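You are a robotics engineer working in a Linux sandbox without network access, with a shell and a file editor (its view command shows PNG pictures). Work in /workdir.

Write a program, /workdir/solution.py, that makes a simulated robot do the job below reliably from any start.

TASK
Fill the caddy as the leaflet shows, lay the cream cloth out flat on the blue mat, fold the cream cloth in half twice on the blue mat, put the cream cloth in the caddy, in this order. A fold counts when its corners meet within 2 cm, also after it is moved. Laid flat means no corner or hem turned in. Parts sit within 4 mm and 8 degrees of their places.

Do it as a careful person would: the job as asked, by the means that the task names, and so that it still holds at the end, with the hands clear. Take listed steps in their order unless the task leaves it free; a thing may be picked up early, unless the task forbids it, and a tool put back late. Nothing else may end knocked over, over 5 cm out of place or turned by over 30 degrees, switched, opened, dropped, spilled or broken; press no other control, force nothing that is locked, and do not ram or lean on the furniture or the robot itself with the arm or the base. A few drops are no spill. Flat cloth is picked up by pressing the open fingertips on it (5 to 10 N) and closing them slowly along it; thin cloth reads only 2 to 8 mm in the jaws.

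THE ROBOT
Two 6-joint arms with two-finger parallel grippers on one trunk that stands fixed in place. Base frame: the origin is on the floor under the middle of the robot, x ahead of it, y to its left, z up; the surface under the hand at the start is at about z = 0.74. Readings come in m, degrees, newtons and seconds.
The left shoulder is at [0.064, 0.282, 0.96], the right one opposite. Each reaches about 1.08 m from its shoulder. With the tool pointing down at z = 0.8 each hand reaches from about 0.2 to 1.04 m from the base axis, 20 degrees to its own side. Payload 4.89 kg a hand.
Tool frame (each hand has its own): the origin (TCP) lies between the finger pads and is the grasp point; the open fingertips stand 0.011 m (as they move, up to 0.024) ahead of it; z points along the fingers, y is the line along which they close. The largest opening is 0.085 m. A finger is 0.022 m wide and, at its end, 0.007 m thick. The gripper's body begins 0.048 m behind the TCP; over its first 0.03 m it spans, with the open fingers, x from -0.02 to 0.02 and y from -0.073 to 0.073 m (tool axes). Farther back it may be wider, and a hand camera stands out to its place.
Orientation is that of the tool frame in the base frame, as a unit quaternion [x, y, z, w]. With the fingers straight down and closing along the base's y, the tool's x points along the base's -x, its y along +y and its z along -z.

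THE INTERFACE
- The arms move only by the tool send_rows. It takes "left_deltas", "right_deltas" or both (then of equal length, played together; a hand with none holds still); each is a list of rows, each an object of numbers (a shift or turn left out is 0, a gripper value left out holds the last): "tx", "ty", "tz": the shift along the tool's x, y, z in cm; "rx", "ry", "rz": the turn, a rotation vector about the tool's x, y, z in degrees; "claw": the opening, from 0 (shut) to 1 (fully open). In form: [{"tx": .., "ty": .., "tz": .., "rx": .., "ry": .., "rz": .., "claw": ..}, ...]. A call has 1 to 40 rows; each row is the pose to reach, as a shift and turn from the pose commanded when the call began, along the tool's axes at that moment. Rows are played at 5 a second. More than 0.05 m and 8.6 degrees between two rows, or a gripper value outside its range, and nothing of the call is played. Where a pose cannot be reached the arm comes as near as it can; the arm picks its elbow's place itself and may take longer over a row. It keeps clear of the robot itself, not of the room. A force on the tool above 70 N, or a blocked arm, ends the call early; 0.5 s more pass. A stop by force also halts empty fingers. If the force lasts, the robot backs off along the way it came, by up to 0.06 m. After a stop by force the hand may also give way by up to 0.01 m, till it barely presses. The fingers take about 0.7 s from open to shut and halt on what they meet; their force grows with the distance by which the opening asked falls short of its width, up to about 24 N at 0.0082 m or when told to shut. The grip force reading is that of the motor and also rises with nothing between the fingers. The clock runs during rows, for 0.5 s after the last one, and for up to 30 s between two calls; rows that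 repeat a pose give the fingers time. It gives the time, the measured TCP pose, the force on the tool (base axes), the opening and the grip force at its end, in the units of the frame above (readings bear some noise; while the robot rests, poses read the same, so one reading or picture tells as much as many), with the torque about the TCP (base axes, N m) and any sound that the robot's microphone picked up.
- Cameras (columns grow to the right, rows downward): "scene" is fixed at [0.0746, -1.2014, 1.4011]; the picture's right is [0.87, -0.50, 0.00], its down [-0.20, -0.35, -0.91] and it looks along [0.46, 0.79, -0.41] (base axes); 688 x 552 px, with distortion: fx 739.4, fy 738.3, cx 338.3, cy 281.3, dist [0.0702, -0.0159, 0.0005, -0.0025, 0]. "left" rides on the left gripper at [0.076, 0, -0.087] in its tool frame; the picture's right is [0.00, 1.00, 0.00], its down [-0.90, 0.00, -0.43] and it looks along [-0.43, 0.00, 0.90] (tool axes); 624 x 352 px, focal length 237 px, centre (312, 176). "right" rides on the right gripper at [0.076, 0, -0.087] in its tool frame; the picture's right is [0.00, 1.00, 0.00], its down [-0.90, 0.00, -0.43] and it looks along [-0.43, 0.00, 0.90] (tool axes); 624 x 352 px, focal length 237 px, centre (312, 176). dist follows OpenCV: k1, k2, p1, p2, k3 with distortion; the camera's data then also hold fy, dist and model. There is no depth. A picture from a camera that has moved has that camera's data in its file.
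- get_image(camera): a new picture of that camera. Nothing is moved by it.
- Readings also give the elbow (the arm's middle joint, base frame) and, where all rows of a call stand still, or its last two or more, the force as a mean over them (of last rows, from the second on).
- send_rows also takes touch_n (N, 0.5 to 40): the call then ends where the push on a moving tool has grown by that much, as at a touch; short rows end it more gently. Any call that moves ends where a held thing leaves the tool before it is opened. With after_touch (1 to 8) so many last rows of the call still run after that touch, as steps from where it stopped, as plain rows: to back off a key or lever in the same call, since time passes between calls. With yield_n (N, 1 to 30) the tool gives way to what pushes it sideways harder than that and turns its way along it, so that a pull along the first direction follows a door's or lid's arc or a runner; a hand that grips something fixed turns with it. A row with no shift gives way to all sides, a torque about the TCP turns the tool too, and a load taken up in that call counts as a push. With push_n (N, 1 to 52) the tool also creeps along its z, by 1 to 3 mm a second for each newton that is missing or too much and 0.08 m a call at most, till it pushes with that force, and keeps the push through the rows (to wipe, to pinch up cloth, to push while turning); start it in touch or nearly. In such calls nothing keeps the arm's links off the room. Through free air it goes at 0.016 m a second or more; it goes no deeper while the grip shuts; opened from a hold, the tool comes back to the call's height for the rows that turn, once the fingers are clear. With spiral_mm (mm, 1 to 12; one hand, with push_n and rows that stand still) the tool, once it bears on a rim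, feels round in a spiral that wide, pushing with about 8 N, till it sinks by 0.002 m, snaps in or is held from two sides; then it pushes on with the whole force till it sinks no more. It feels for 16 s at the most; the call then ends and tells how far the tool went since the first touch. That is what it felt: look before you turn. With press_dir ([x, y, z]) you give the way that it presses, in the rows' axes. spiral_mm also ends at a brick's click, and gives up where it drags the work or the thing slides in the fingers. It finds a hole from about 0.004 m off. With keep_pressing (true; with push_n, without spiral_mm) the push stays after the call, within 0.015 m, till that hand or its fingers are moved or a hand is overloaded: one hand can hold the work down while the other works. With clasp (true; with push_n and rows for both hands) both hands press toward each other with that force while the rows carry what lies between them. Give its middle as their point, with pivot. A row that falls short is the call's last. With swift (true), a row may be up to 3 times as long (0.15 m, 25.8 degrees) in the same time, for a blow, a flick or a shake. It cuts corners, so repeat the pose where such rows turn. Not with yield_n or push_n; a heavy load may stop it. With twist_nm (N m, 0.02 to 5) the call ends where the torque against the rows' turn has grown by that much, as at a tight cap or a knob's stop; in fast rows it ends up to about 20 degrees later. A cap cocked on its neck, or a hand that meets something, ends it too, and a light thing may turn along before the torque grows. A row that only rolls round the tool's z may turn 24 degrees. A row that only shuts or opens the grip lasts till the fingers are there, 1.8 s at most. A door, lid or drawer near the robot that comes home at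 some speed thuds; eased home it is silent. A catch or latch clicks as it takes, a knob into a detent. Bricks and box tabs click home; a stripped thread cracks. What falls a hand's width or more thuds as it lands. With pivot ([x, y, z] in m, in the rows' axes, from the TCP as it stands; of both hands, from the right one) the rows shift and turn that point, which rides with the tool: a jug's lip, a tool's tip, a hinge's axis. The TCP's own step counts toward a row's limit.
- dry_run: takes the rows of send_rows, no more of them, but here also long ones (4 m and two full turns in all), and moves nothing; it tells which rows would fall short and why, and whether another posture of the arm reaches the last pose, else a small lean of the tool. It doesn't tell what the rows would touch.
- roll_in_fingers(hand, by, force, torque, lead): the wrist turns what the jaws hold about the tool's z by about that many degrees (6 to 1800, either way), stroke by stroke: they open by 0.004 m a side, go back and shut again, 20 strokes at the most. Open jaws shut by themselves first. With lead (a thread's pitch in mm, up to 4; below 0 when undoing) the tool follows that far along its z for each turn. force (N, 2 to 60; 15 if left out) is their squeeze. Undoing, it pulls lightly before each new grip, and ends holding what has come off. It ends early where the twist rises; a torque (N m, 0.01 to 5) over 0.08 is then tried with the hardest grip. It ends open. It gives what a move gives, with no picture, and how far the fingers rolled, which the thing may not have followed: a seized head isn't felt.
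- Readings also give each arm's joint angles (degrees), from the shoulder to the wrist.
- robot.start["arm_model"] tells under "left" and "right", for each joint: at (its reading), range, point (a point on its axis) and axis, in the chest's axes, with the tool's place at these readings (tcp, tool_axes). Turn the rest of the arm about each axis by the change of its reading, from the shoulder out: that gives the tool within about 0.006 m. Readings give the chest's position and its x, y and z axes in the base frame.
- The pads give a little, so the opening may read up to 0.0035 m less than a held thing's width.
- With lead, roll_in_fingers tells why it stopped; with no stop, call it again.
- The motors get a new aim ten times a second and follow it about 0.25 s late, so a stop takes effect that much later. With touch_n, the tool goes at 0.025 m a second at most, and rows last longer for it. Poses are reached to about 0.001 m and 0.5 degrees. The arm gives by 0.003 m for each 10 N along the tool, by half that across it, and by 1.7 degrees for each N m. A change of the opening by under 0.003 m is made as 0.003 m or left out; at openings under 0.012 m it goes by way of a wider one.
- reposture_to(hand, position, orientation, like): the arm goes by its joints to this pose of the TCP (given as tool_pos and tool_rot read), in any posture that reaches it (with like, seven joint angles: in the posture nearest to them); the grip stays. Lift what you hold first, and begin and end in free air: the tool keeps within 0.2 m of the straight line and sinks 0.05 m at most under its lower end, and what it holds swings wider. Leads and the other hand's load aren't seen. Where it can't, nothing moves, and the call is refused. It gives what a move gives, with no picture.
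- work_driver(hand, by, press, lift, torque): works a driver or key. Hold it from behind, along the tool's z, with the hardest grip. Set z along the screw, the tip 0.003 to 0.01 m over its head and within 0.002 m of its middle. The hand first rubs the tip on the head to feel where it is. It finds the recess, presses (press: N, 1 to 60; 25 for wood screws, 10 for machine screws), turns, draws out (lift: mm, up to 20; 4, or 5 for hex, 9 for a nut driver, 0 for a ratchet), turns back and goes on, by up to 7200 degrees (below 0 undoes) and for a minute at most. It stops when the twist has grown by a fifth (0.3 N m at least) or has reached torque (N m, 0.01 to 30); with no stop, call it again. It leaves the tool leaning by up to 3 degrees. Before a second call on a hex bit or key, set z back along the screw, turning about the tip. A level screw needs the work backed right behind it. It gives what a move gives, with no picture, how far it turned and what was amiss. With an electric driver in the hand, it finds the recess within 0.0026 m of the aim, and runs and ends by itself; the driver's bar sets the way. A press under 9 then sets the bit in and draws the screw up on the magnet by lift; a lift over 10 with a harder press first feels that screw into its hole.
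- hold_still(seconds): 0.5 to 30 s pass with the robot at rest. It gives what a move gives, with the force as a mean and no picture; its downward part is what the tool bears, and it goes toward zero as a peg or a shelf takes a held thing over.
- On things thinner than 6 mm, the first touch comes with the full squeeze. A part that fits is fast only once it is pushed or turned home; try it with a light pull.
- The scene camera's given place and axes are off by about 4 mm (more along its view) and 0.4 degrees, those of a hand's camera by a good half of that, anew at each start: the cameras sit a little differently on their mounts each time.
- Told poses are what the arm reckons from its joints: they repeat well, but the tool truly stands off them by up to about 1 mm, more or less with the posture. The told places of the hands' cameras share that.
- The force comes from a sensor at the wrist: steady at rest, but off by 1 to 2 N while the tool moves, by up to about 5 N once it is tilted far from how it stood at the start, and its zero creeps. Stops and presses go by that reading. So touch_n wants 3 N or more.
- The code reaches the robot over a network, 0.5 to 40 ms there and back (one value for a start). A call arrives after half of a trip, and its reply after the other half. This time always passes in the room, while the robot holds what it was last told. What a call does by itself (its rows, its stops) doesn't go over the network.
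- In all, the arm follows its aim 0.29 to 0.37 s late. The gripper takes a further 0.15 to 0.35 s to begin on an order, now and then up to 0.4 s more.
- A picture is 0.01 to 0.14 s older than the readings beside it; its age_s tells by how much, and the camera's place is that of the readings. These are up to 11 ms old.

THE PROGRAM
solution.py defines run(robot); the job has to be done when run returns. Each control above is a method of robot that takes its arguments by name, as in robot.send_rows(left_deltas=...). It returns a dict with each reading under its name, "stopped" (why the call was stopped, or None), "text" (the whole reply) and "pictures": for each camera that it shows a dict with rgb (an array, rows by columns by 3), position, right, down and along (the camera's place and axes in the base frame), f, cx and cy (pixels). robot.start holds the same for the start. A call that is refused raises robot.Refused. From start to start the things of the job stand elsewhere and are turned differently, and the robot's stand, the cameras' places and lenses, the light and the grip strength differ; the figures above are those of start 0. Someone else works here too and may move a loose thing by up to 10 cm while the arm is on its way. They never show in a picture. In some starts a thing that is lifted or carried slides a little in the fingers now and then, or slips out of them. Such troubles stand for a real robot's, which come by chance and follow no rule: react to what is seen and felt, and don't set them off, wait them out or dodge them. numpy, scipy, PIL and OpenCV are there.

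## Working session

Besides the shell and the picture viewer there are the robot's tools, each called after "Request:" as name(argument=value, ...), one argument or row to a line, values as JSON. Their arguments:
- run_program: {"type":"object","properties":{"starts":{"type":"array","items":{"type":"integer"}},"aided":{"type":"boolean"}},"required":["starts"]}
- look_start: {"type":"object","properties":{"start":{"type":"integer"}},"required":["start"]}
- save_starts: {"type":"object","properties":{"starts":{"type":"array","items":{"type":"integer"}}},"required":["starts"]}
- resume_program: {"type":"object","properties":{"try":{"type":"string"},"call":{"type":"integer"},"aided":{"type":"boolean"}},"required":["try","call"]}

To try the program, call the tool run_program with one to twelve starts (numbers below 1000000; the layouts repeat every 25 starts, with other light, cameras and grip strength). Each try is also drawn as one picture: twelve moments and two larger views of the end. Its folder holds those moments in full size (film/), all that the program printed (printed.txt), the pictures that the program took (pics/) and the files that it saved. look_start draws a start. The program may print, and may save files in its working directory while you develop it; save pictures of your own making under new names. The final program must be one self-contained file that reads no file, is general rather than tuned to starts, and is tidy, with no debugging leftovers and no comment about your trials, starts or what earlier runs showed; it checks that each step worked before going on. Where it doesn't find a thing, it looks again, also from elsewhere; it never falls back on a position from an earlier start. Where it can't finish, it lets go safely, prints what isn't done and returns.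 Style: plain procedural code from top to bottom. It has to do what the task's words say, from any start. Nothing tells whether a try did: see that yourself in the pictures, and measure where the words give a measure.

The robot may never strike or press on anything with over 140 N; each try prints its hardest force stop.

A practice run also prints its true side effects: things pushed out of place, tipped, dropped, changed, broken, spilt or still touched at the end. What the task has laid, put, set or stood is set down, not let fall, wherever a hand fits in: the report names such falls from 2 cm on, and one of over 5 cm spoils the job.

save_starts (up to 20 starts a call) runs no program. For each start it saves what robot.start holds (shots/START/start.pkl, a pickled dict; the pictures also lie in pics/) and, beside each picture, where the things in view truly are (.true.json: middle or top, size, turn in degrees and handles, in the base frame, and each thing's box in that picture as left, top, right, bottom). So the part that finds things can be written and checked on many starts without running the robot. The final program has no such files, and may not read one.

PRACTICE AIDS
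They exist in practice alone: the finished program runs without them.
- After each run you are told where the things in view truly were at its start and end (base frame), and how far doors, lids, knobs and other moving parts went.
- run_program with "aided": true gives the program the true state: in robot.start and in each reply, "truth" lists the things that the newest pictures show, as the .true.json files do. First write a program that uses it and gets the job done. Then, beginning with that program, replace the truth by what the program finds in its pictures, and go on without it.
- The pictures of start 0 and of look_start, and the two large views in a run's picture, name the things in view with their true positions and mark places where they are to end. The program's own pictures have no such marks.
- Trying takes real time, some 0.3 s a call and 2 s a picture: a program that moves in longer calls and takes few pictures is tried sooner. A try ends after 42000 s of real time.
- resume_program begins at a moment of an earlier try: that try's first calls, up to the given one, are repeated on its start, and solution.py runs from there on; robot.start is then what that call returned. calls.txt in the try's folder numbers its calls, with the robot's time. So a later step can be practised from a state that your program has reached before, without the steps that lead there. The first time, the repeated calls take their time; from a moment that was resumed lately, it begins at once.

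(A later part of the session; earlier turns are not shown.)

```bash
cd /workdir && cat src/10_head.py src/20_vision.py
```

```text
"""Fills the ironing caddy, lays the cloth flat on the mat, folds it twice and puts it in the caddy."""
import re
from collections import namedtuple
from itertools import product
from operator import itemgetter

import cv2
import numpy as np
from scipy.optimize import least_squares
from scipy.spatial.transform import Rotation as Rot

UP = np.array([0.0, 0.0, 1.0])
TABLE_Z, MAT_Z = 0.740, 0.744
MAT_HALF = np.array([0.18, 0.21])
CLOTH_SIZE = np.array([0.282, 0.340])
LEAFLET_HALF, LEAFLET_SLOPE = 0.21, np.array([0.45, 0.0, 0.893])
FULL_OPEN, PINCH, THINNEST, OVERHANG, SCOOP_LEAN = 0.085, 0.034, 0.0004, 0.014, 42
HANDS = {'left': 1, 'right': -1}
CLOTH_STEPS = ['lay the cloth flat', 'fold it once', 'fold it again', 'put it in the caddy']

# The caddy, from the middle of its underside.
CADDY_HALF = np.array([0.15, 0.13])
RIM_Z, FLOOR_Z, PEG_Z = 0.035, 0.005, 0.0637
BIN_MIDDLE = np.array([-0.037, 0.0, FLOOR_Z])
BIN_HALF = np.array([0.107, 0.124])
HOLES = [((0.108, 0.094, RIM_Z), 0.022), ((0.108, 0.034, RIM_Z), 0.013), ((0.108, -0.028, RIM_Z), 0.018)]
PEG, PEG_RADIUS = np.array([0.111, -0.0914, 0.0]), 0.0153

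# A part is a body of revolution made of convex pieces, each a list of (height, radius) in mm.
# grip: height of the TCP on it; seat: its foot's place in the caddy; mouth: the height at which it enters.
Part = namedtuple('Part', 'name colours pieces height radius grip seat mouth')
PARTS = BOTTLE, STICK, BRUSH, ROLL, STOPPER = [
    Part('starch bottle', ('blue', 'white'),
         [[(0, 20.7), (84.8, 20.8), (89.8, 19.2), (100, 12)], [(104, 13.3), (124.5, 13.3), (126, 12)]],
         0.126, 0.021, 0.084, (0.108, 0.094, FLOOR_Z), RIM_Z),
    Part('stain stick', ('yellow',), [[(0, 10), (1.8, 11.7), (63, 11.7)], [(63, 12.2), (90.7, 12.2), (92.2, 10.7)]],
         0.092, 0.012, 0.075, (0.108, 0.034, FLOOR_Z), RIM_Z),
    Part('clothes brush', ('brown', 'dark'),
         [[(0, 13), (3.6, 16.5), (32, 16.5), (45, 11.7)], [(45, 11.7), (62, 11.7)],
          [(62, 11.7), (72.6, 17.8), (81.8, 17.8)], [(81.8, 17.2), (105.6, 20.4)]],
         0.106, 0.020, 0.085, (0.108, -0.028, FLOOR_Z), RIM_Z),
    Part('lint roll', ('green',), [[(0, 23), (100, 23)], [(99.5, 16), (99.6, 16)]],
         0.100, 0.023, 0.080, PEG + UP * FLOOR_Z, PEG_Z),
    Part('stopper', ('orange',), [[(0, 14), (14, 14)], [(14, 23.5), (23.5, 23.5), (25, 22)]],
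         0.025, 0.0235, 0.036, PEG + UP * (FLOOR_Z + 0.086), FLOOR_Z + 0.100),
]
ROLL_GRIP = 0.0405  # The roll is a soft tube: squeezed harder than to this opening, it no longer fits its peg.

# Means and spreads of log(red/green), log(blue/green) and log brightness relative to the table's.
COLOURS = {
    'table': ((0.42, -0.10, 0.0), (0.07, 0.07, 0.45)),
    'mat': ((-0.20, 0.18, 0.0), (0.06, 0.06, 0.45)),
    'cloth': ((0.05, -0.17, 0.6), (0.05, 0.05, 0.40)),
    'white': ((0.02, -0.06, 0.7), (0.05, 0.05, 0.40)),
    'dark': ((0.02, -0.05, -0.8), (0.07, 0.09, 0.55)),
    'blue': ((-0.50, 0.40, -0.2), (0.13, 0.10, 0.45)),
    'yellow': ((0.26, -1.35, -0.1), (0.10, 0.38, 0.50)),
    'brown': ((0.47, -0.46, -0.7), (0.10, 0.13, 0.40)),
    'green': ((-0.37, -0.30, -0.1), (0.10, 0.10, 0.60)),
    'orange': ((0.70, -0.80, 0.1), (0.12, 0.20, 0.45)),
}

# What the program has learnt so far: the robot, its last reply, the cameras' corrections, mat and caddy.
S = {}


class Trouble(Exception):
    """A step did not work; the message says how."""


# ---------------------------------------------------------------- geometry

def unit(v):
    v = np.asarray(v, float)
    return v / np.linalg.norm(v)


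def at(xy, z):
    return np.array([xy[0], xy[1], z], float)


def turn(axis, degrees):
    return Rot.from_euler(axis, degrees, degrees=True)


def down(yaw=0.0, lean=0.0, roll=0.0):
    """Fingers down, closing along y; lean points them toward +x, roll toward +y, then yaw turns all that."""
    return turn('z', yaw) * turn('x', roll) * turn('y', 180 - lean)


def ahead(opening):
    """How far the fingertips stand ahead of the TCP."""
    return 0.024 - 0.013 * (opening / FULL_OPEN) ** 2.6


def heading(v):
    return np.degrees(np.arctan2(v[1], v[0]))


def grid(*axes):
    return np.stack(np.meshgrid(*axes, indexing='ij'), -1)


# ---------------------------------------------------------------- pictures

def colour_maps(rgb):
    """For each colour, how likely each pixel is to have it. Table and mat tell the cast and the exposure."""
    logs = np.log(cv2.GaussianBlur(rgb, (0, 0), 0.8) + 4)
    tint = np.dstack([logs[..., 0] - logs[..., 1], logs[..., 2] - logs[..., 1], logs.mean(-1)])
    cast = np.vstack([tint[::3, ::3].reshape(-1, 3) - COLOURS[name][0] for name in ('table', 'mat')])
    cast = cast[np.hypot(cast[:, 0], cast[:, 1]) < 0.13]
    tint -= np.median(cast, 0) if len(cast) > 300 else (0, 0, 4.3)
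    like = {name: (1 + (((tint - np.float32(mean)) / np.float32(spread)) ** 2).sum(-1) / 8) ** -5 / np.prod(spread)
            for name, (mean, spread) in COLOURS.items()}
    total = sum(like.values()) + 0.02
    maps = {name: (value / total).astype(np.float32) for name, value in like.items()}
    sheen = maps['table'] * (tint[..., 1] < -0.19)  # Lit wood is nearly as red as the table, but yellower.
    return dict(maps, table=maps['table'] - sheen, brown=maps['brown'] + sheen), tint


def clear_of_fingers(pic, opening):
    """1 where the picture is not hidden by the hand's own fingers, else 0."""
    rows, columns = pic['rgb'].shape[:2]
    tip = np.array([0.011 - 0.076, opening / 2, ahead(opening) + 0.087])
    depth = tip @ (-0.43, 0, 0.90)
    u, v = pic['f'] * tip[1] / depth, pic['cy'] + pic['f'] * (tip @ (-0.90, 0, -0.43)) / depth
    mask = np.ones((rows, columns), np.float32)
    for side in (-1, 1):
        finger = [(u - 6, v - 9), (u + 26, v - 9), (u + 52, v + 26), (u + 112, v + 38), (columns / 2, rows - 12),
                  (columns / 2, rows), (0, rows), (0, rows - 24), (u - 6, rows - 24)]
        cv2.fillPoly(mask, [np.int32([(pic['cx'] + side * a, b) for a, b in finger])], 0)
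    return mask


def prepared(raw, opening, mount):
    """A camera's picture with what is derived from it; mount corrects the camera's place and axes."""
    rgb = np.asarray(raw['rgb'], np.float32)
    pic = dict(rgb=rgb, f=raw['f'], cx=raw['cx'] - 0.5, cy=raw['cy'] - 0.5, position=np.array(raw['position']),
               axes=Rot.from_matrix(np.array([raw['right'], raw['down'], raw['along']]).T).as_matrix())
    pic['smooth'] = cv2.GaussianBlur(rgb, (0, 0), 0.7)
    du, dv = (cv2.Sobel(pic['smooth'], -1, *order) / 8 for order in ((1, 0), (0, 1)))
    edges = np.dstack([(du * du - dv * dv).sum(-1), 2 * (du * dv).sum(-1)])
    pic['edges'] = cv2.GaussianBlur(edges / ((du * du + dv * dv).sum(-1, keepdims=True) + 30), (0, 0), 0.7)
    pic['maps'], pic['tint'] = colour_maps(rgb)
    pic['clear'] = clear_of_fingers(pic, opening)
    return remounted(pic, mount)


def remounted(pic, mount):
    return dict(pic, position=pic['position'] + pic['axes'] @ mount[:3],
                axes=pic['axes'] @ Rot.from_rotvec(mount[3:]).as_matrix())


def project(pic, points):
    d = (points - pic['position']) @ pic['axes']
    return d[..., :2] * (pic['f'] / np.maximum(d[..., 2:], 1e-3)) + (pic['cx'], pic['cy'])


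def back_project(pic, uv, z):
    uv = np.asarray(uv, float)
    rays = np.concatenate([uv - (pic['cx'], pic['cy']), np.full_like(uv[..., :1], pic['f'])], -1) @ pic['axes'].T
    return pic['position'] + rays * (z - pic['position'][2]) / np.minimum(rays[..., 2:], -1e-3)


def sample(image, uv):
    """The image's values at an array of pixel places with two leading axes; 0 outside the picture."""
    return cv2.remap(image, np.clip(uv, -9, 9999).astype(np.float32), None, cv2.INTER_LINEAR)


def edge_scores(pic, segments, shifts):
    """For each shift, the share of the segments that then lie along an edge in the picture."""
    ends = project(pic, segments)
    along = ends[:, 1] - ends[:, 0]
    u, v = (along / np.maximum(np.linalg.norm(along, axis=1, keepdims=True), 1e-6)).T
    edges = sample(pic['edges'] * pic['clear'][..., None], project(pic, segments.mean(1) + shifts[:, None]))
    return (edges[..., 0] * (v * v - u * u) - 2 * edges[..., 1] * u * v).mean(1)


def edge_offsets(pic, uv, normals, reach):
    """How far along its normal the clearest edge lies from each pixel place, and how far to trust it."""
    steps = np.arange(-reach - 1, reach + 1.1, 0.5)
    lines = uv[:, None] + normals[:, None] * steps[:, None]
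    colours = sample(pic['smooth'], lines)
    change = np.linalg.norm(colours[:, 2:] - colours[:, :-2], axis=-1)
    best = 1 + np.argmax((change * np.exp(-0.5 * (steps[1:-1] / reach) ** 2))[:, 1:-1], 1)
    before, peak, after = (change[np.arange(len(uv)), best + k] for k in (-1, 0, 1))
    offsets = steps[best + 1] + 0.25 * (before - after) / np.minimum(before - 2 * peak + after, -1e-6)
    seen = (sample(pic['clear'], lines).min(1) > 0.99) & (peak >= np.maximum(before, after))
    return np.where(seen, offsets, 0), np.clip(peak / 10, 0, 1) * seen


def fit_edges(pics, outline, place, rot, slack, pivot=None, frame=Rot.identity(), mount_slack=(0, 0), reach=5):
    """Moves a model until its outline lies on the pictures' edges.

    outline(pic, place, rot) gives short segments in the model's own axes. slack holds the shifts (m) and
    turns (degrees) to be expected along the frame's axes, mount_slack those of the camera on its mount.
    Gives the place, the rotation, the camera's correction and the share of the outline that fits."""
    scale = np.r_[slack[:3], np.radians(slack[3:]), [mount_slack[0]] * 3, [np.radians(mount_slack[1])] * 3]
    pivot = place if pivot is None else pivot

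    def moved(x):
        step = x * scale
        twist = Rot.from_rotvec(frame.apply(step[3:6]))
        return pivot + twist.apply(place - pivot) + frame.apply(step[:3]), twist * rot, step[6:]

    def misses(x):
        p, r, mount = moved(x)
        return np.concatenate([((project(remounted(pic, mount), p + r.apply(points)) - uv) * normals).sum(1)
                               for pic, points, uv, normals in found])

    x, trust = np.zeros(12), np.zeros(0)
    for width in (reach, (reach + 2) / 2, 2, 2):
        p, r, mount = moved(x)
        found, trusts = [], []
        for pic in pics:
            view = remounted(pic, mount)
            segments = outline(view, p, r)
            ends = project(view, p + segments @ r.as_matrix().T)
            along = ends[:, 1] - ends[:, 0]
            normals = along[:, ::-1] * (1, -1) / np.maximum(np.linalg.norm(along, axis=1, keepdims=True), 1e-6)
            offsets, sure = edge_offsets(view, ends.mean(1), normals, width)
            shown = sample(view['clear'], ends.mean(1)[None])[0] > 0.99
            found.append((pic, segments.mean(1)[shown], (ends.mean(1) + normals * offsets[:, None])[shown],
                          normals[shown]))
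            trusts.append(sure[shown])
        trust = np.concatenate(trusts)
        if trust.sum() < 10:
            return place, rot, np.zeros(6), 0.0
        for _ in range(3):
            weights = np.sqrt(trust / (1 + (misses(x) / (0.25 * width)) ** 2))
            x = least_squares(lambda y: np.r_[misses(y) * weights, y], x, method='lm', max_nfev=40).x
    return *moved(x), float(np.mean((np.abs(misses(x)) < 1) & (trust > 0.2)))


# ---------------------------------------------------------------- finding the mat, the leaflet and the caddy

def segments_of(points):
    return np.stack([points[:-1], points[1:]], 1)


def circle(middle, radius, count=48):
    angles = np.linspace(0, 2 * np.pi, count + 1)
    return np.asarray(middle) + radius * np.stack([np.cos(angles), np.sin(angles), 0 * angles], 1)


def rectangle_sides(half, z, inset):
    """The four sides as (outward normal, points along it)."""
    sides = []
    for k in (0, 1):
        for sign in (-1, 1):
            normal, along = np.eye(3)[k] * sign, np.eye(3)[1 - k]
            run = np.linspace(inset - half[1 - k], half[1 - k] - inset, 40)
            sides.append((normal, normal * half[k] + along * run[:, None] + UP * z))
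    return sides


def best_match(pic, evidence, points, wanted, places, yaws):
    """The place and yaw at which the evidence (-1 to 1) under the points best agrees with what is wanted."""
    evidence = cv2.GaussianBlur(evidence * pic['clear'], (0, 0), 1.0)
    scores = np.array([sample(evidence, project(pic, places[:, None] + turn('z', yaw).apply(points))) @ wanted
                       for yaw in yaws]) / np.abs(wanted).sum()
    k, i = np.unravel_index(np.argmax(scores), scores.shape)
    return places[i], turn('z', yaws[k]), scores[k, i]


def border_points(half, z, gap):
    sides = rectangle_sides(half, z, 0.015)
    inner, outer = (np.vstack([run[::4] + normal * shift for normal, run in sides]) for shift in (-gap, gap))
    return np.vstack([inner, outer]), np.r_[np.ones(len(inner)), -np.ones(len(outer))]


def mat_outline(pic, place, rot):
    return np.vstack([segments_of(run) for _, run in rectangle_sides(MAT_HALF, 0, 0.01)])


def find_mat(pic):
    """The middle of the mat's top, or None."""
    places = grid(np.arange(0.45, 0.95, 0.004), np.arange(-0.35, 0.3, 0.004), [MAT_Z]).reshape(-1, 3)
    place, rot, score = best_match(pic, 2 * pic['maps']['mat'] - 1, *border_points(MAT_HALF, 0, 0.005), places, [0])
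    place, _, _, share = fit_edges([pic], mat_outline, place, rot, (0.005, 0.005, 0, 0, 0, 0))
    return place if score > 0.4 and share > 0.4 else None


def table_edge(pic, place, rot):
    return segments_of(np.outer(np.linspace(-0.12, 0.12, 60), (0, 1, 0)))


def find_edge(pic):
    """The x of the table's near edge, or None."""
    run = np.outer(np.linspace(-0.12, 0.12, 20), (0, 1, 0))
    places = at(S['mat'], TABLE_Z) - np.outer(np.arange(0.185, 0.3, 0.002), (1, 0, 0)) - (0, 0.06, 0)
    points, wanted = np.vstack([run + (0.006, 0, 0), run - (0.006, 0, 0)]), np.repeat([1, -1], len(run))
    place, rot, score = best_match(pic, 2 * pic['maps']['table'] - 1, points, wanted, places, [0])
    place, _, _, share = fit_edges([pic], table_edge, place, rot, (0.01, 0, 0, 0, 0, 0), reach=8)
    return place[0] if score > 0.4 and share > 0.5 else None


def find_leaflet(pic):
    """The middle of the leaflet's lower edge and its rotation, or None."""
    up_the_face = LEAFLET_SLOPE * np.linspace(0.01, 0.15, 8)[:, None]
    lower, sides = np.outer(np.linspace(-0.2, 0.2, 21), (0, 1, 0)), []
    for sign in (-1, 1):
        sides.append([up_the_face + (0, sign * (LEAFLET_HALF + gap), 0) for gap in (-0.006, 0.01)])
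    inner = np.vstack([lower + LEAFLET_SLOPE * 0.006] + [side[0] for side in sides])
    outer = np.vstack([lower - (0.008, 0, 0)] + [side[1] for side in sides])
    shifts = grid(np.arange(0.16, 0.36, 0.004), np.arange(-0.35, 0.25, 0.006), [0]).reshape(-1, 3)
    places = at(S['mat'], TABLE_Z) + shifts
    evidence = 1 - 2 * (pic['maps']['table'] + pic['maps']['mat'])
    place, rot, score = best_match(pic, evidence, np.vstack([inner, outer]),
                                   np.r_[np.ones(len(inner)), -np.ones(len(outer))], places, np.arange(-30, 31, 2))
    return (place, rot) if score > 0.4 else None


def from_leaflet(points):
    """How far the nearest of the points is from the leaflet and its stand; below 0 inside."""
    place, rot = S['leaflet']
    x, y, z = rot.inv().apply(points - place).T
    return np.max([z * LEAFLET_SLOPE[0] - x * LEAFLET_SLOPE[2], np.abs(y) - LEAFLET_HALF, z - 0.265], 0).min()


def caddy_outline(pic, place, rot):
    """The rims of the empty holes, the bare peg, and the walls' edges that stand out against the table."""
    eye = rot.inv().apply(pic['position'] - place)
    lines = [circle(middle, radius) for middle, radius in HOLES[S['filled']:]]
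    if S['filled'] <= len(HOLES):
        lines.append(circle(PEG + UP * PEG_Z, 0.011))
        toward = (eye - PEG) * (1, 1, 0)
        if np.linalg.norm(toward) > 0.04:
            spread = np.degrees(np.arccos(PEG_RADIUS / np.linalg.norm(toward)))
            shaft = PEG + np.outer(np.linspace(0.025, 0.057, 13), UP)
            lines += [shaft + turn('z', angle).apply(unit(toward)) * PEG_RADIUS for angle in (-spread, spread)]
    lines += [run - UP * RIM_Z * (normal @ (eye - run[0]) > 0)
              for normal, run in rectangle_sides(CADDY_HALF + 0.0002, RIM_Z, 0.015)]
    return np.vstack([segments_of(line) for line in lines])


def find_caddy(pic, near, span, yaws):
    """The caddy's place and rotation within span of a point, or None."""
    points, wanted = border_points(CADDY_HALF, RIM_Z, 0.006)
    evidence = 1 - 2 * (pic['maps']['table'] + pic['maps']['mat'])
    place, rot = at(near, TABLE_Z), turn('z', np.mean(yaws))
    for step, reach, turns in ((0.006, span, yaws), (0.002, 0.008, None)):
        steps = np.arange(-reach, reach + 1e-6, step)
        turns = heading(rot.apply((1, 0, 0))) + np.arange(-3, 4) if turns is None else turns
        place, rot, score = best_match(pic, evidence, points, wanted, place + grid(steps, steps, [0]).reshape(-1, 3),
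                                       turns)
    place, rot, _, share = fit_edges([pic], caddy_outline, place, rot, (0.005, 0.005, 0, 0, 0, 2), reach=7)
    return (place, rot) if score > 0.2 and share > 0.55 else None
```

```bash
cd /workdir && cat src/30_findparts.py src/35_findcloth.py src/40_motion.py
```

```text
# ---------------------------------------------------------------- finding the parts

RINGS = {part.name: [np.vstack([circle((0, 0, z / 1000), r / 1000) for z, r in piece]) for piece in part.pieces]
         for part in PARTS}


def on_mat(points, margin=0.0):
    return (np.abs(np.asarray(points)[..., :2] - S['mat'][:2]) < MAT_HALF + margin).all(-1)


def floor_at(xy):
    """The height of whatever a thing at this place would rest on."""
    place, rot = S['caddy']
    if (np.abs(rot.inv().apply(at(xy, place[2]) - place)[:2]) < CADDY_HALF).all():
        return place[2] + FLOOR_Z
    return MAT_Z if on_mat(xy) else TABLE_Z


def part_hulls(pic, part, place, rot):
    """The outline of each piece: its points on the part and their pixel places."""
    hulls = []
    for ring in RINGS[part.name]:
        uv = project(pic, place + rot.apply(ring)).astype(np.float32)
        order = cv2.convexHull(uv, returnPoints=False)[:, 0]
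        hulls.append((ring[order], uv[order]))
    return hulls


def part_outline(part):
    def outline(pic, place, rot):
        hulls = part_hulls(pic, part, place, rot)
        from_above = rot.inv().apply(pic['position'] - place)[2] > part.height
        segments = []
        for points, uv in hulls:
            others = [] if from_above and uv is hulls[-1][1] else [other for _, other in hulls if other is not uv]
            for k in range(len(uv)):
                count = int(min(np.linalg.norm(uv[k] - uv[k - 1]) / 3, 60)) + 1
                run, pixels = (np.linspace(line[k - 1], line[k], count + 1) for line in (points, uv))
                segments += [segment for segment, (u, v) in zip(segments_of(run), segments_of(pixels).mean(1))
                             if all(cv2.pointPolygonTest(other, (float(u), float(v)), True) < -0.5 for other in others)]
        return np.array(segments)
    return outline


def part_evidence(pic, part):
    """Above 0 where a pixel has the part's colours, below 0 where it shows the table, mat or cloth."""
    maps = dict(pic['maps'])
    rows, columns = pic['clear'].shape
    floor = back_project(pic, grid(np.arange(rows), np.arange(columns))[..., ::-1], MAT_Z)
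    beside_mat = ~on_mat(floor, 0.005)
    maps['blue'], maps['mat'] = maps['blue'] + maps['mat'] * beside_mat, maps['mat'] * ~beside_mat
    place, rot = S['caddy']
    maps['white'] = maps['white'] * (np.abs((floor - place) @ rot.as_matrix())[..., :2] > CADDY_HALF + 0.02).any(-1)
    weights = dict(table=-1, mat=-1, cloth=-0.6, white=-0.5)
    weights.update(zip(part.colours, (1, 0.8)))
    return np.pad(sum(weight * maps[name] for name, weight in weights.items()) * pic['clear'], 200)


def best_shift(pic, part, evidence, place, rot, reach):
    """The shift in pixels at which the part's shape covers the most evidence, that amount, and the shape's area."""
    hulls = [uv for _, uv in part_hulls(pic, part, place, rot)]
    low, high = np.floor(np.vstack(hulls).min(0)).astype(int), np.ceil(np.vstack(hulls).max(0)).astype(int) + 1
    if (low - reach < -200).any() or (high + reach + 200 > evidence.shape[::-1]).any():
        return np.zeros(2), 0.0, 1.0
    shape = np.zeros((high - low)[::-1], np.float32)
    for uv in hulls:
        cv2.fillConvexPoly(shape, np.int32((uv - low) * 16), 1, shift=4)
    (left, top), (right, bottom) = low + 200 - reach, high + 200 + reach
    _, score, _, spot = cv2.minMaxLoc(cv2.matchTemplate(evidence[top:bottom, left:right], shape, cv2.TM_CCORR))
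    return np.array(spot) - reach, score, shape.sum()


def resting(part, middle, rot):
    """The place of the part's foot when it rests, turned by rot, with its middle over a point."""
    lowest = min(rot.apply(ring)[:, 2].min() for ring in RINGS[part.name])
    return at(middle[:2] - rot.apply(UP * part.height / 2)[:2], floor_at(middle) - lowest)


def middle_of(part, place, rot):
    return place + rot.apply(UP * part.height / 2)


def colour_spots(pic, part):
    """The places at which the picture shows patches of a part's main colour, the largest first."""
    own = cv2.morphologyEx(np.uint8(pic['maps'][part.colours[0]] * pic['clear'] > 0.5), cv2.MORPH_OPEN, np.ones((3, 3)))
    _, _, stats, centres = cv2.connectedComponentsWithStats(own)
    return [back_project(pic, centres[k], TABLE_Z + part.height / 3)
            for k in 1 + np.argsort(-stats[1:, 4]) if stats[k, 4] > 20]


def right_way_round(pic, part, place, rot):
    """Whether a lying part's ends have the hues they should: its top is the redder one, but for the brush's."""
    heights = part.height * np.array([np.linspace(0.08, 0.2, 5), np.linspace(0.85, 0.95, 5)])
    uv = project(pic, place + heights[..., None] * rot.apply(UP) + UP * 0.01)
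    foot, top = np.median(sample(np.float32(pic['tint'][..., 0]), uv), 1)
    return part is ROLL or (top > foot) != (part is BRUSH)


def best_guess(pic, part, evidence, spots, rots):
    """The resting pose near one of the spots that covers the most evidence, as (amount, place, rotation), or None."""
    guesses = []
    for middle, rot in product(spots, rots):
        for reach in (30, 8, 3):
            place = resting(part, middle, rot)
            shift, score, area = best_shift(pic, part, evidence, place, rot, reach)
            middle = middle_of(part, place, rot)
            middle = back_project(pic, project(pic, middle) + shift, middle[2])
        place = resting(part, middle, rot)
        if score / area > 0.3 and from_leaflet(middle[None]) > 0 and (
                stands(rot) or right_way_round(pic, part, place, rot)):
            guesses.append((score, place, rot))
    return max(guesses, key=itemgetter(0), default=None)


def find_part(pic, part, near=None, fallen=False):
    """The place of the part's foot and its rotation, or None. With fallen, it may also lie."""
    evidence = part_evidence(pic, part)
    spots = [p for p in colour_spots(pic, part)
             if (on_table(p) if near is None else np.linalg.norm((p - near)[:2]) < 0.15)][:3]
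    guesses = [best_guess(pic, part, evidence, spots, [Rot.identity()])]
    if fallen and spots and part is not STOPPER:
        rough = best_guess(pic, part, evidence, spots + [near] * (near is not None),
                           [turn('z', yaw) * turn('y', 90) for yaw in range(0, 360, 15)])
        guesses.append(rough and best_guess(pic, part, evidence, [middle_of(part, *rough[1:])],
                                            [turn('z', yaw) * rough[2] for yaw in range(-12, 13, 3)]))
    fits = []
    for score, place, rot in filter(None, guesses):
        place, rot, _, share = fit_edges([pic], part_outline(part), place, rot, (0.003, 0.003, 0.0003, 0.3, 0.3, 8),
                                         pivot=middle_of(part, place, rot), reach=3)
        log('   fit', part.name, score, share, rot.apply(UP))
        if share > 0.3:
            fits.append((score * share * (1.0 if stands(rot) else 0.9), place, rot))
    return max(fits, key=itemgetter(0))[1:] if fits else None


def stands(rot):
    return rot.apply(UP)[2] > 0.7


def under_cloth(pic, place):
    """Whether the cloth lies on the head of the stopper at this place."""
    head = np.array([circle(place + UP * STOPPER.height, radius) for radius in (0.012, 0.017, 0.021)])
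    return (sample(pic['maps']['cloth'], project(pic, head)) > 0.5).mean() > 0.02


def on_table(p):
    return -0.24 < p[0] - S['mat'][0] < 0.47 and -0.8 < p[1] - S['mat'][1] < 0.72


def find_held(pic, part, tool, place, rot):
    """Where a held part really is, given the tool's pose and where the part should be; None if it isn't seen.

    Between the pads it can have slid along the tool's x and z, and tipped about its y."""
    tcp, axes = tool
    pic = dict(pic, clear=np.ones_like(pic['clear']))
    in_shade = project(pic, tcp + axes.apply((-0.5 * part.radius, 0, -0.028)))[1]
    pic['clear'][int(in_shade if part.height - part.grip > 0.028 else -28):] = 0
    outline = part_outline(part)
    kept = fit_edges([pic], outline, place, rot, (0.0005, 0.0005, 0.0002, 0.3, 0.2, 0), pivot=tcp, frame=axes, reach=2)
    segments = outline(pic, *kept[:2])
    foot = kept[0] + segments[segments[..., 2].max(1) < 0.004] @ kept[1].as_matrix().T
    log('   foot', edge_scores(pic, foot, np.zeros((1, 3)))[0] if len(foot) else 0, kept[3])
    if kept[3] > 0.2 and (len(foot) < 5 or edge_scores(pic, foot, np.zeros((1, 3)))[0] > 0.3):
        return kept[:2]
    segments = place + outline(pic, place, rot) @ rot.as_matrix().T
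    shifts = grid(np.arange(-0.008, 0.0081, 0.001), [0], np.arange(-0.006, 0.03, 0.001)).reshape(-1, 3)
    best = (-np.inf,)
    for tip in np.arange(-24, 25, 1.5):
        twist = Rot.from_rotvec(axes.apply((0, tip, 0)), degrees=True)
        scores = edge_scores(pic, tcp + (segments - tcp) @ twist.as_matrix().T, axes.apply(shifts))
        scores -= 0.06 * np.tanh(np.abs(shifts) @ (200, 0, 60) + abs(tip) / 10)
        k = np.argmax(scores)
        if scores[k] > best[0]:
            best = scores[k], tcp + twist.apply(place - tcp) + axes.apply(shifts[k]), twist * rot
    place, rot, _, share = fit_edges([pic], outline, *best[1:], (0.001, 0.0005, 0.001, 0.7, 1, 0),
                                     pivot=tcp, frame=axes, reach=3)
    log('   SLID in hand', best[0], share)
    return (place, rot) if share > 0.3 else None


def without(pic, part, place, rot):
    """The picture with a part's shape counted as hidden."""
    clear = pic['clear'].copy()
    for _, uv in part_hulls(pic, part, place, rot):
        cv2.fillConvexPoly(clear, np.int32(uv), 0)
        cv2.polylines(clear, [np.int32(uv)], True, 0, 7)
    return dict(pic, clear=clear)


def seat_of(part):
    place, rot = S['caddy']
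    return place + rot.apply(part.seat)


def is_seated(pic, part):
    _, score, area = best_shift(pic, part, part_evidence(pic, part), seat_of(part), Rot.identity(), 0)
    log('seated?', part.name, score / area)
    return score / area > 0.15


# ---------------------------------------------------------------- finding the cloth

def cloth_outline(*pics):
    """The outline of the cloth on the table and the mat, as points a millimetre apart; None if it isn't seen.

    Each place is judged from the nearest camera that sees it."""
    shifts = grid(np.arange(0.005, 0.5, 0.001), np.arange(-0.23, 0.62, 0.001), [0.001])[:, :, 0]
    points = at((S['edge'], S['mat'][1]), MAT_Z) + shifts
    covers, distances = [], []
    for pic in pics:
        uv = project(pic, points)
        maps = {name: sample(values * pic['clear'], uv) for name, values in pic['maps'].items()}
        stripes = maps['table'] + maps['orange'] + maps['brown'] + 0.5 * maps['white']
        covers.append(maps['cloth'] + stripes * on_mat(points, -0.003))
        distances.append(np.linalg.norm(points - pic['position'], axis=-1) + (sample(pic['clear'], uv) < 0.99))
    cover = np.choose(np.argmin(distances, 0), covers)
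    mask = cv2.morphologyEx(np.uint8(cover > 0.5), cv2.MORPH_OPEN, np.ones((3, 3)))
    mask = cv2.morphologyEx(mask, cv2.MORPH_CLOSE, cv2.getStructuringElement(cv2.MORPH_ELLIPSE, (25, 25)))
    contours, _ = cv2.findContours(mask, cv2.RETR_EXTERNAL, cv2.CHAIN_APPROX_NONE)
    contour = max(contours, key=cv2.contourArea, default=None)
    if contour is None or cv2.contourArea(contour) < 5000:
        return None
    return points[contour[:, 0, 1], contour[:, 0, 0], :2]


def area_of(outline):
    return cv2.contourArea(np.float32(outline))


def corners_of(outline):
    """The near right, far right, far left and near left corner of an outline."""
    slant = (cv2.minAreaRect(np.float32(outline))[2] + 45) % 90 - 45
    diagonals = turn('z', slant).apply([(-1, -1, 0), (1, -1, 0), (1, 1, 0), (-1, 1, 0)])[:, :2]
    return np.array([outline[reach > reach.max() - 0.0008].mean(0) for reach in diagonals @ outline.T])


def edge_at(outline, point, direction):
    """The outermost place at which a line from a point in some direction meets the outline."""
    along, across = (outline - point) @ direction, (outline - point) @ (-direction[1], direction[0])
    return point + direction * along[np.abs(across) < max(0.003, np.abs(across).min() + 0.001)].max()


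def overhang_in(pic, y):
    """How far the cloth, which is brighter than table and floor, reaches beyond the table's edge near some y."""
    reaches = np.arange(-0.085, 0.045, 0.001)
    points = grid(S['edge'] - reaches, y + np.arange(-0.03, 0.031, 0.002), [TABLE_Z])[:, :, 0]
    brightness = np.percentile(sample(np.float32(pic['tint'][..., 2]), project(pic, points)), 60, axis=1)
    return reaches[np.argmax(brightness < np.median(brightness[:25]) - 0.3)]


def lies_in_bin(pic):
    """Whether the cloth covers as much of the bin's floor as it should, and none of the walls."""
    place, rot = S['caddy']
    floor = BIN_MIDDLE + grid(*[np.linspace(-half, half, 30) for half in BIN_HALF - 0.008], [0])[:, :, 0]
    walls = np.array([run + normal * 0.008 for normal, run in rectangle_sides(CADDY_HALF, RIM_Z, 0.015)])
    cloth = pic['maps']['cloth'] * pic['clear']
    inside, outside = (np.mean(sample(cloth, project(pic, place + points @ rot.as_matrix().T)) > 0.5)
                       for points in (floor, walls))
    log('  in bin', inside, outside)
    return inside > 0.2 and outside < 0.02


# ---------------------------------------------------------------- moving

def reading(hand, name):
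    return np.array(S['now'][f'{hand}_{name}'], float)


def pose(hand):
    return reading(hand, 'tool_pos'), Rot.from_quat(reading(hand, 'tool_rot'))


def width(hand):
    return float(reading(hand, 'gripper_width'))


def play(paths, **options):
    """Plays rows of (place, rotation, opening) for one or both hands. Tells whether it ended on a touch."""
    first, count = 0, max(len(path) for path in paths.values())
    while first < count:
        for hand, path in paths.items():
            tcp, axes = pose(hand)
            options[hand + '_deltas'] = rows = []
            for k in range(first, min(first + 40, count)):
                place, rot, opening = path[min(k, len(path) - 1)]
                place = within_reach(hand, place, rot, 0)
                numbers = *axes.inv().apply(place - tcp) * 100, *(axes.inv() * rot).as_rotvec(degrees=True)
                rows.append(dict(zip(('tx', 'ty', 'tz', 'rx', 'ry', 'rz'), map(float, numbers))))
                if opening is not None:
                    rows[-1]['claw'] = float(np.clip(opening / FULL_OPEN, 0, 1))
        try:
            S['now'] = S['robot'].send_rows(**options)
        except S['robot'].Refused as refusal:
            raise Trouble(f'a move was refused: {refusal}')
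        stopped = S['now']['stopped']
        if stopped and 'as much as was asked' in stopped:
            return True
        if stopped and 'left the tool' in stopped and 'held' not in S and min(map(width, paths)) > THINNEST:
            # The cloth has only settled in the fingers.
            log('  SETTLED', stopped, [(width(h), reading(h, 'finger_force')) for h in paths])
            first += max(int(re.search(r'row (\d+)|$', stopped).group(1) or 40) - 2, 1)
        elif stopped:
            raise Trouble(stopped)
        else:
            first += 40
    return False


def move(goals, step=0.045, **options):
    """Takes one or both hands along straight lines through lists of (place, rotation, opening).

    None keeps a value. Tells whether the move ended on a touch."""
    paths = {hand: [(*pose(hand), None)] for hand in goals}
    for k in range(max(len(way) for way in goals.values())):
        legs = {}
        for hand, way in goals.items():
            (start, before, _), (place, rot, opening) = paths[hand][-1], way[min(k, len(way) - 1)]
            turns = [(down().inv() * r).as_rotvec(degrees=True) for r in (before, before if rot is None else rot)]
            legs[hand] = np.array([start, start if place is None else place]), np.array(turns), opening
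        count = 1 + int(max(max(np.linalg.norm(places[1] - places[0]) / step, np.linalg.norm(turns[1] - turns[0]) / 8)
                            for places, turns, _ in legs.values()))
        for hand, (places, turns, opening) in legs.items():
            paths[hand] += [(place, down() * Rot.from_rotvec(twist, degrees=True), opening) for place, twist
                            in zip(np.linspace(*places, count + 1)[1:], np.linspace(*turns, count + 1)[1:])]
    if play({hand: path[1:] for hand, path in paths.items()}, **options):
        return True
    for hand, path in paths.items():
        miss = (pose(hand)[0] - path[-1][0])[:2 if 'push_n' in options else 3]
        if np.linalg.norm(miss) > 0.012:
            log('short', hand, miss, ' '.join(l for l in S['now']['text'].splitlines() if not l.startswith(('left_','right_','chest','time')) or 'joint' in l)[:700])
            raise Trouble(f'the {hand} hand fell short of its goal')
    return False


def stay(hand, opening, rows=3):
    return [(*pose(hand), opening)] * rows


def way_to(hand, place, rot, opening, height=0.94):
    """Waypoints that lead up, across in front of the leaflet, and down to a pose."""
    start = pose(hand)[0]
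    if np.linalg.norm((place - start)[:2]) < 0.02 and (pose(hand)[1].inv() * rot).magnitude() < 0.1:
        return [(place, rot, opening)]
    first, last = (at(p, max(p[2], height)) for p in (start, place))
    front = S['mat'][0] + 0.16 if 'mat' in S else np.inf
    before, after = (np.minimum(p, (front, np.inf, np.inf)) for p in (first, last))
    return [(first, None, None), (before, None, opening), (after, rot, opening), (last, rot, opening),
            (place, rot, opening)]


def send(hand, place, rot, opening=FULL_OPEN):
    """Takes a hand to a pose and the other one out of its way."""
    other = 'left' if hand == 'right' else 'right'
    goals = {hand: way_to(hand, place, rot, opening)}
    side = HANDS[other]
    if side * (pose(other)[0][1] - place[1]) < 0.33 or pose(other)[0][2] < 0.92:
        y = side * max(side * pose(other)[0][1], side * place[1] + 0.36)
        goals[other] = way_to(other, np.array([0.56, np.clip(y, -0.62, 0.52), 0.98]), down(), FULL_OPEN)
    move(goals)


def look(hand):
    reply = S['robot'].get_image(camera=hand)
    dump(hand, reply)  # DEV
    return prepared(reply['pictures'][hand], width(hand), S['mount'][hand])


def look_from(hand, place, rot):
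    send(hand, within_reach(hand, place, rot), rot)
    return look(hand)


def reach_left(hand, place, rot):
    """By how much the arm could stretch further at this pose; below 0 where it is out of reach."""
    side, fingers = HANDS[hand], rot.apply(UP)
    wrist = place - 0.242 * fingers - (0.06, 0.42 * side, 0.96)
    bearing = np.arctan2(wrist[1], wrist[0]) + side * np.arcsin(0.133 / max(np.hypot(*wrist[:2]), 0.14))
    across = np.array([-np.sin(bearing), np.cos(bearing), 0])
    return 0.817 - np.linalg.norm(wrist - across * (wrist @ across) - 0.1 * unit(np.cross(fingers, across)))


def within_reach(hand, place, rot, spare=0.008):
    """The place, drawn in toward the arm as far as it has to be."""
    for _ in range(10):
        lack = spare - reach_left(hand, place, rot)
        if lack <= 0:
            break
        place = place - (lack + 0.0005) * unit(at(place[:2] - (0.06, 0.42 * HANDS[hand]), 0))
    return place


def hand_points(opening):
    """Points on the outside of the fingers, the gripper's body and the camera, in the tool's axes."""
    half = opening / 2
    flank = [(half, ahead(opening)), (half + 0.008, ahead(opening)), (half + 0.016, -0.015), (half + 0.03, -0.035),
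             (0.073, -0.05), (0.06, -0.09)]
    return np.array([(x, side * y, z) for side in (-1, 1) for x in (-0.011, 0.011) for y, z in flank]
                    + [(x, 0, z) for x in (-0.04, 0.04) for z in (-0.08, -0.14, -0.2)]
                    + [(x, y, z) for x, z in ((0.06, -0.08), (0.095, -0.075)) for y in (-0.025, 0, 0.025)])


def clearance(points, skip=None):
    """How far the nearest of the points is from the leaflet, the caddy, a heap of cloth and the parts but skip."""
    points = points.reshape(-1, 3)
    place, rot = S['caddy']
    local = rot.inv().apply(points - place)
    outside = (np.abs(local[:, :2]) - CADDY_HALF).max(1)
    inside = (BIN_HALF - np.abs(local - BIN_MIDDLE)[:, :2]).min(1)
    gaps = [from_leaflet(points), np.max([outside, inside, local[:, 2] - RIM_Z], 0).min()]
    if S['filled'] < len(PARTS) and area_of(S['cloth']) < 0.7 * CLOTH_SIZE.prod():
        low, high = at(S['cloth'].min(0), 0), at(S['cloth'].max(0), TABLE_Z + 0.05)
        gaps.append(np.maximum(low - points, points - high).max(1).min())
    for part in PARTS:
        if part is not skip and part.name in S['parts']:
            place, rot = S['parts'][part.name]
            x, y, z = rot.inv().apply(points - place).T
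            gaps.append(np.max([np.hypot(x, y) - part.radius, z - part.height, -z], 0).min())
    return min(gaps)
```

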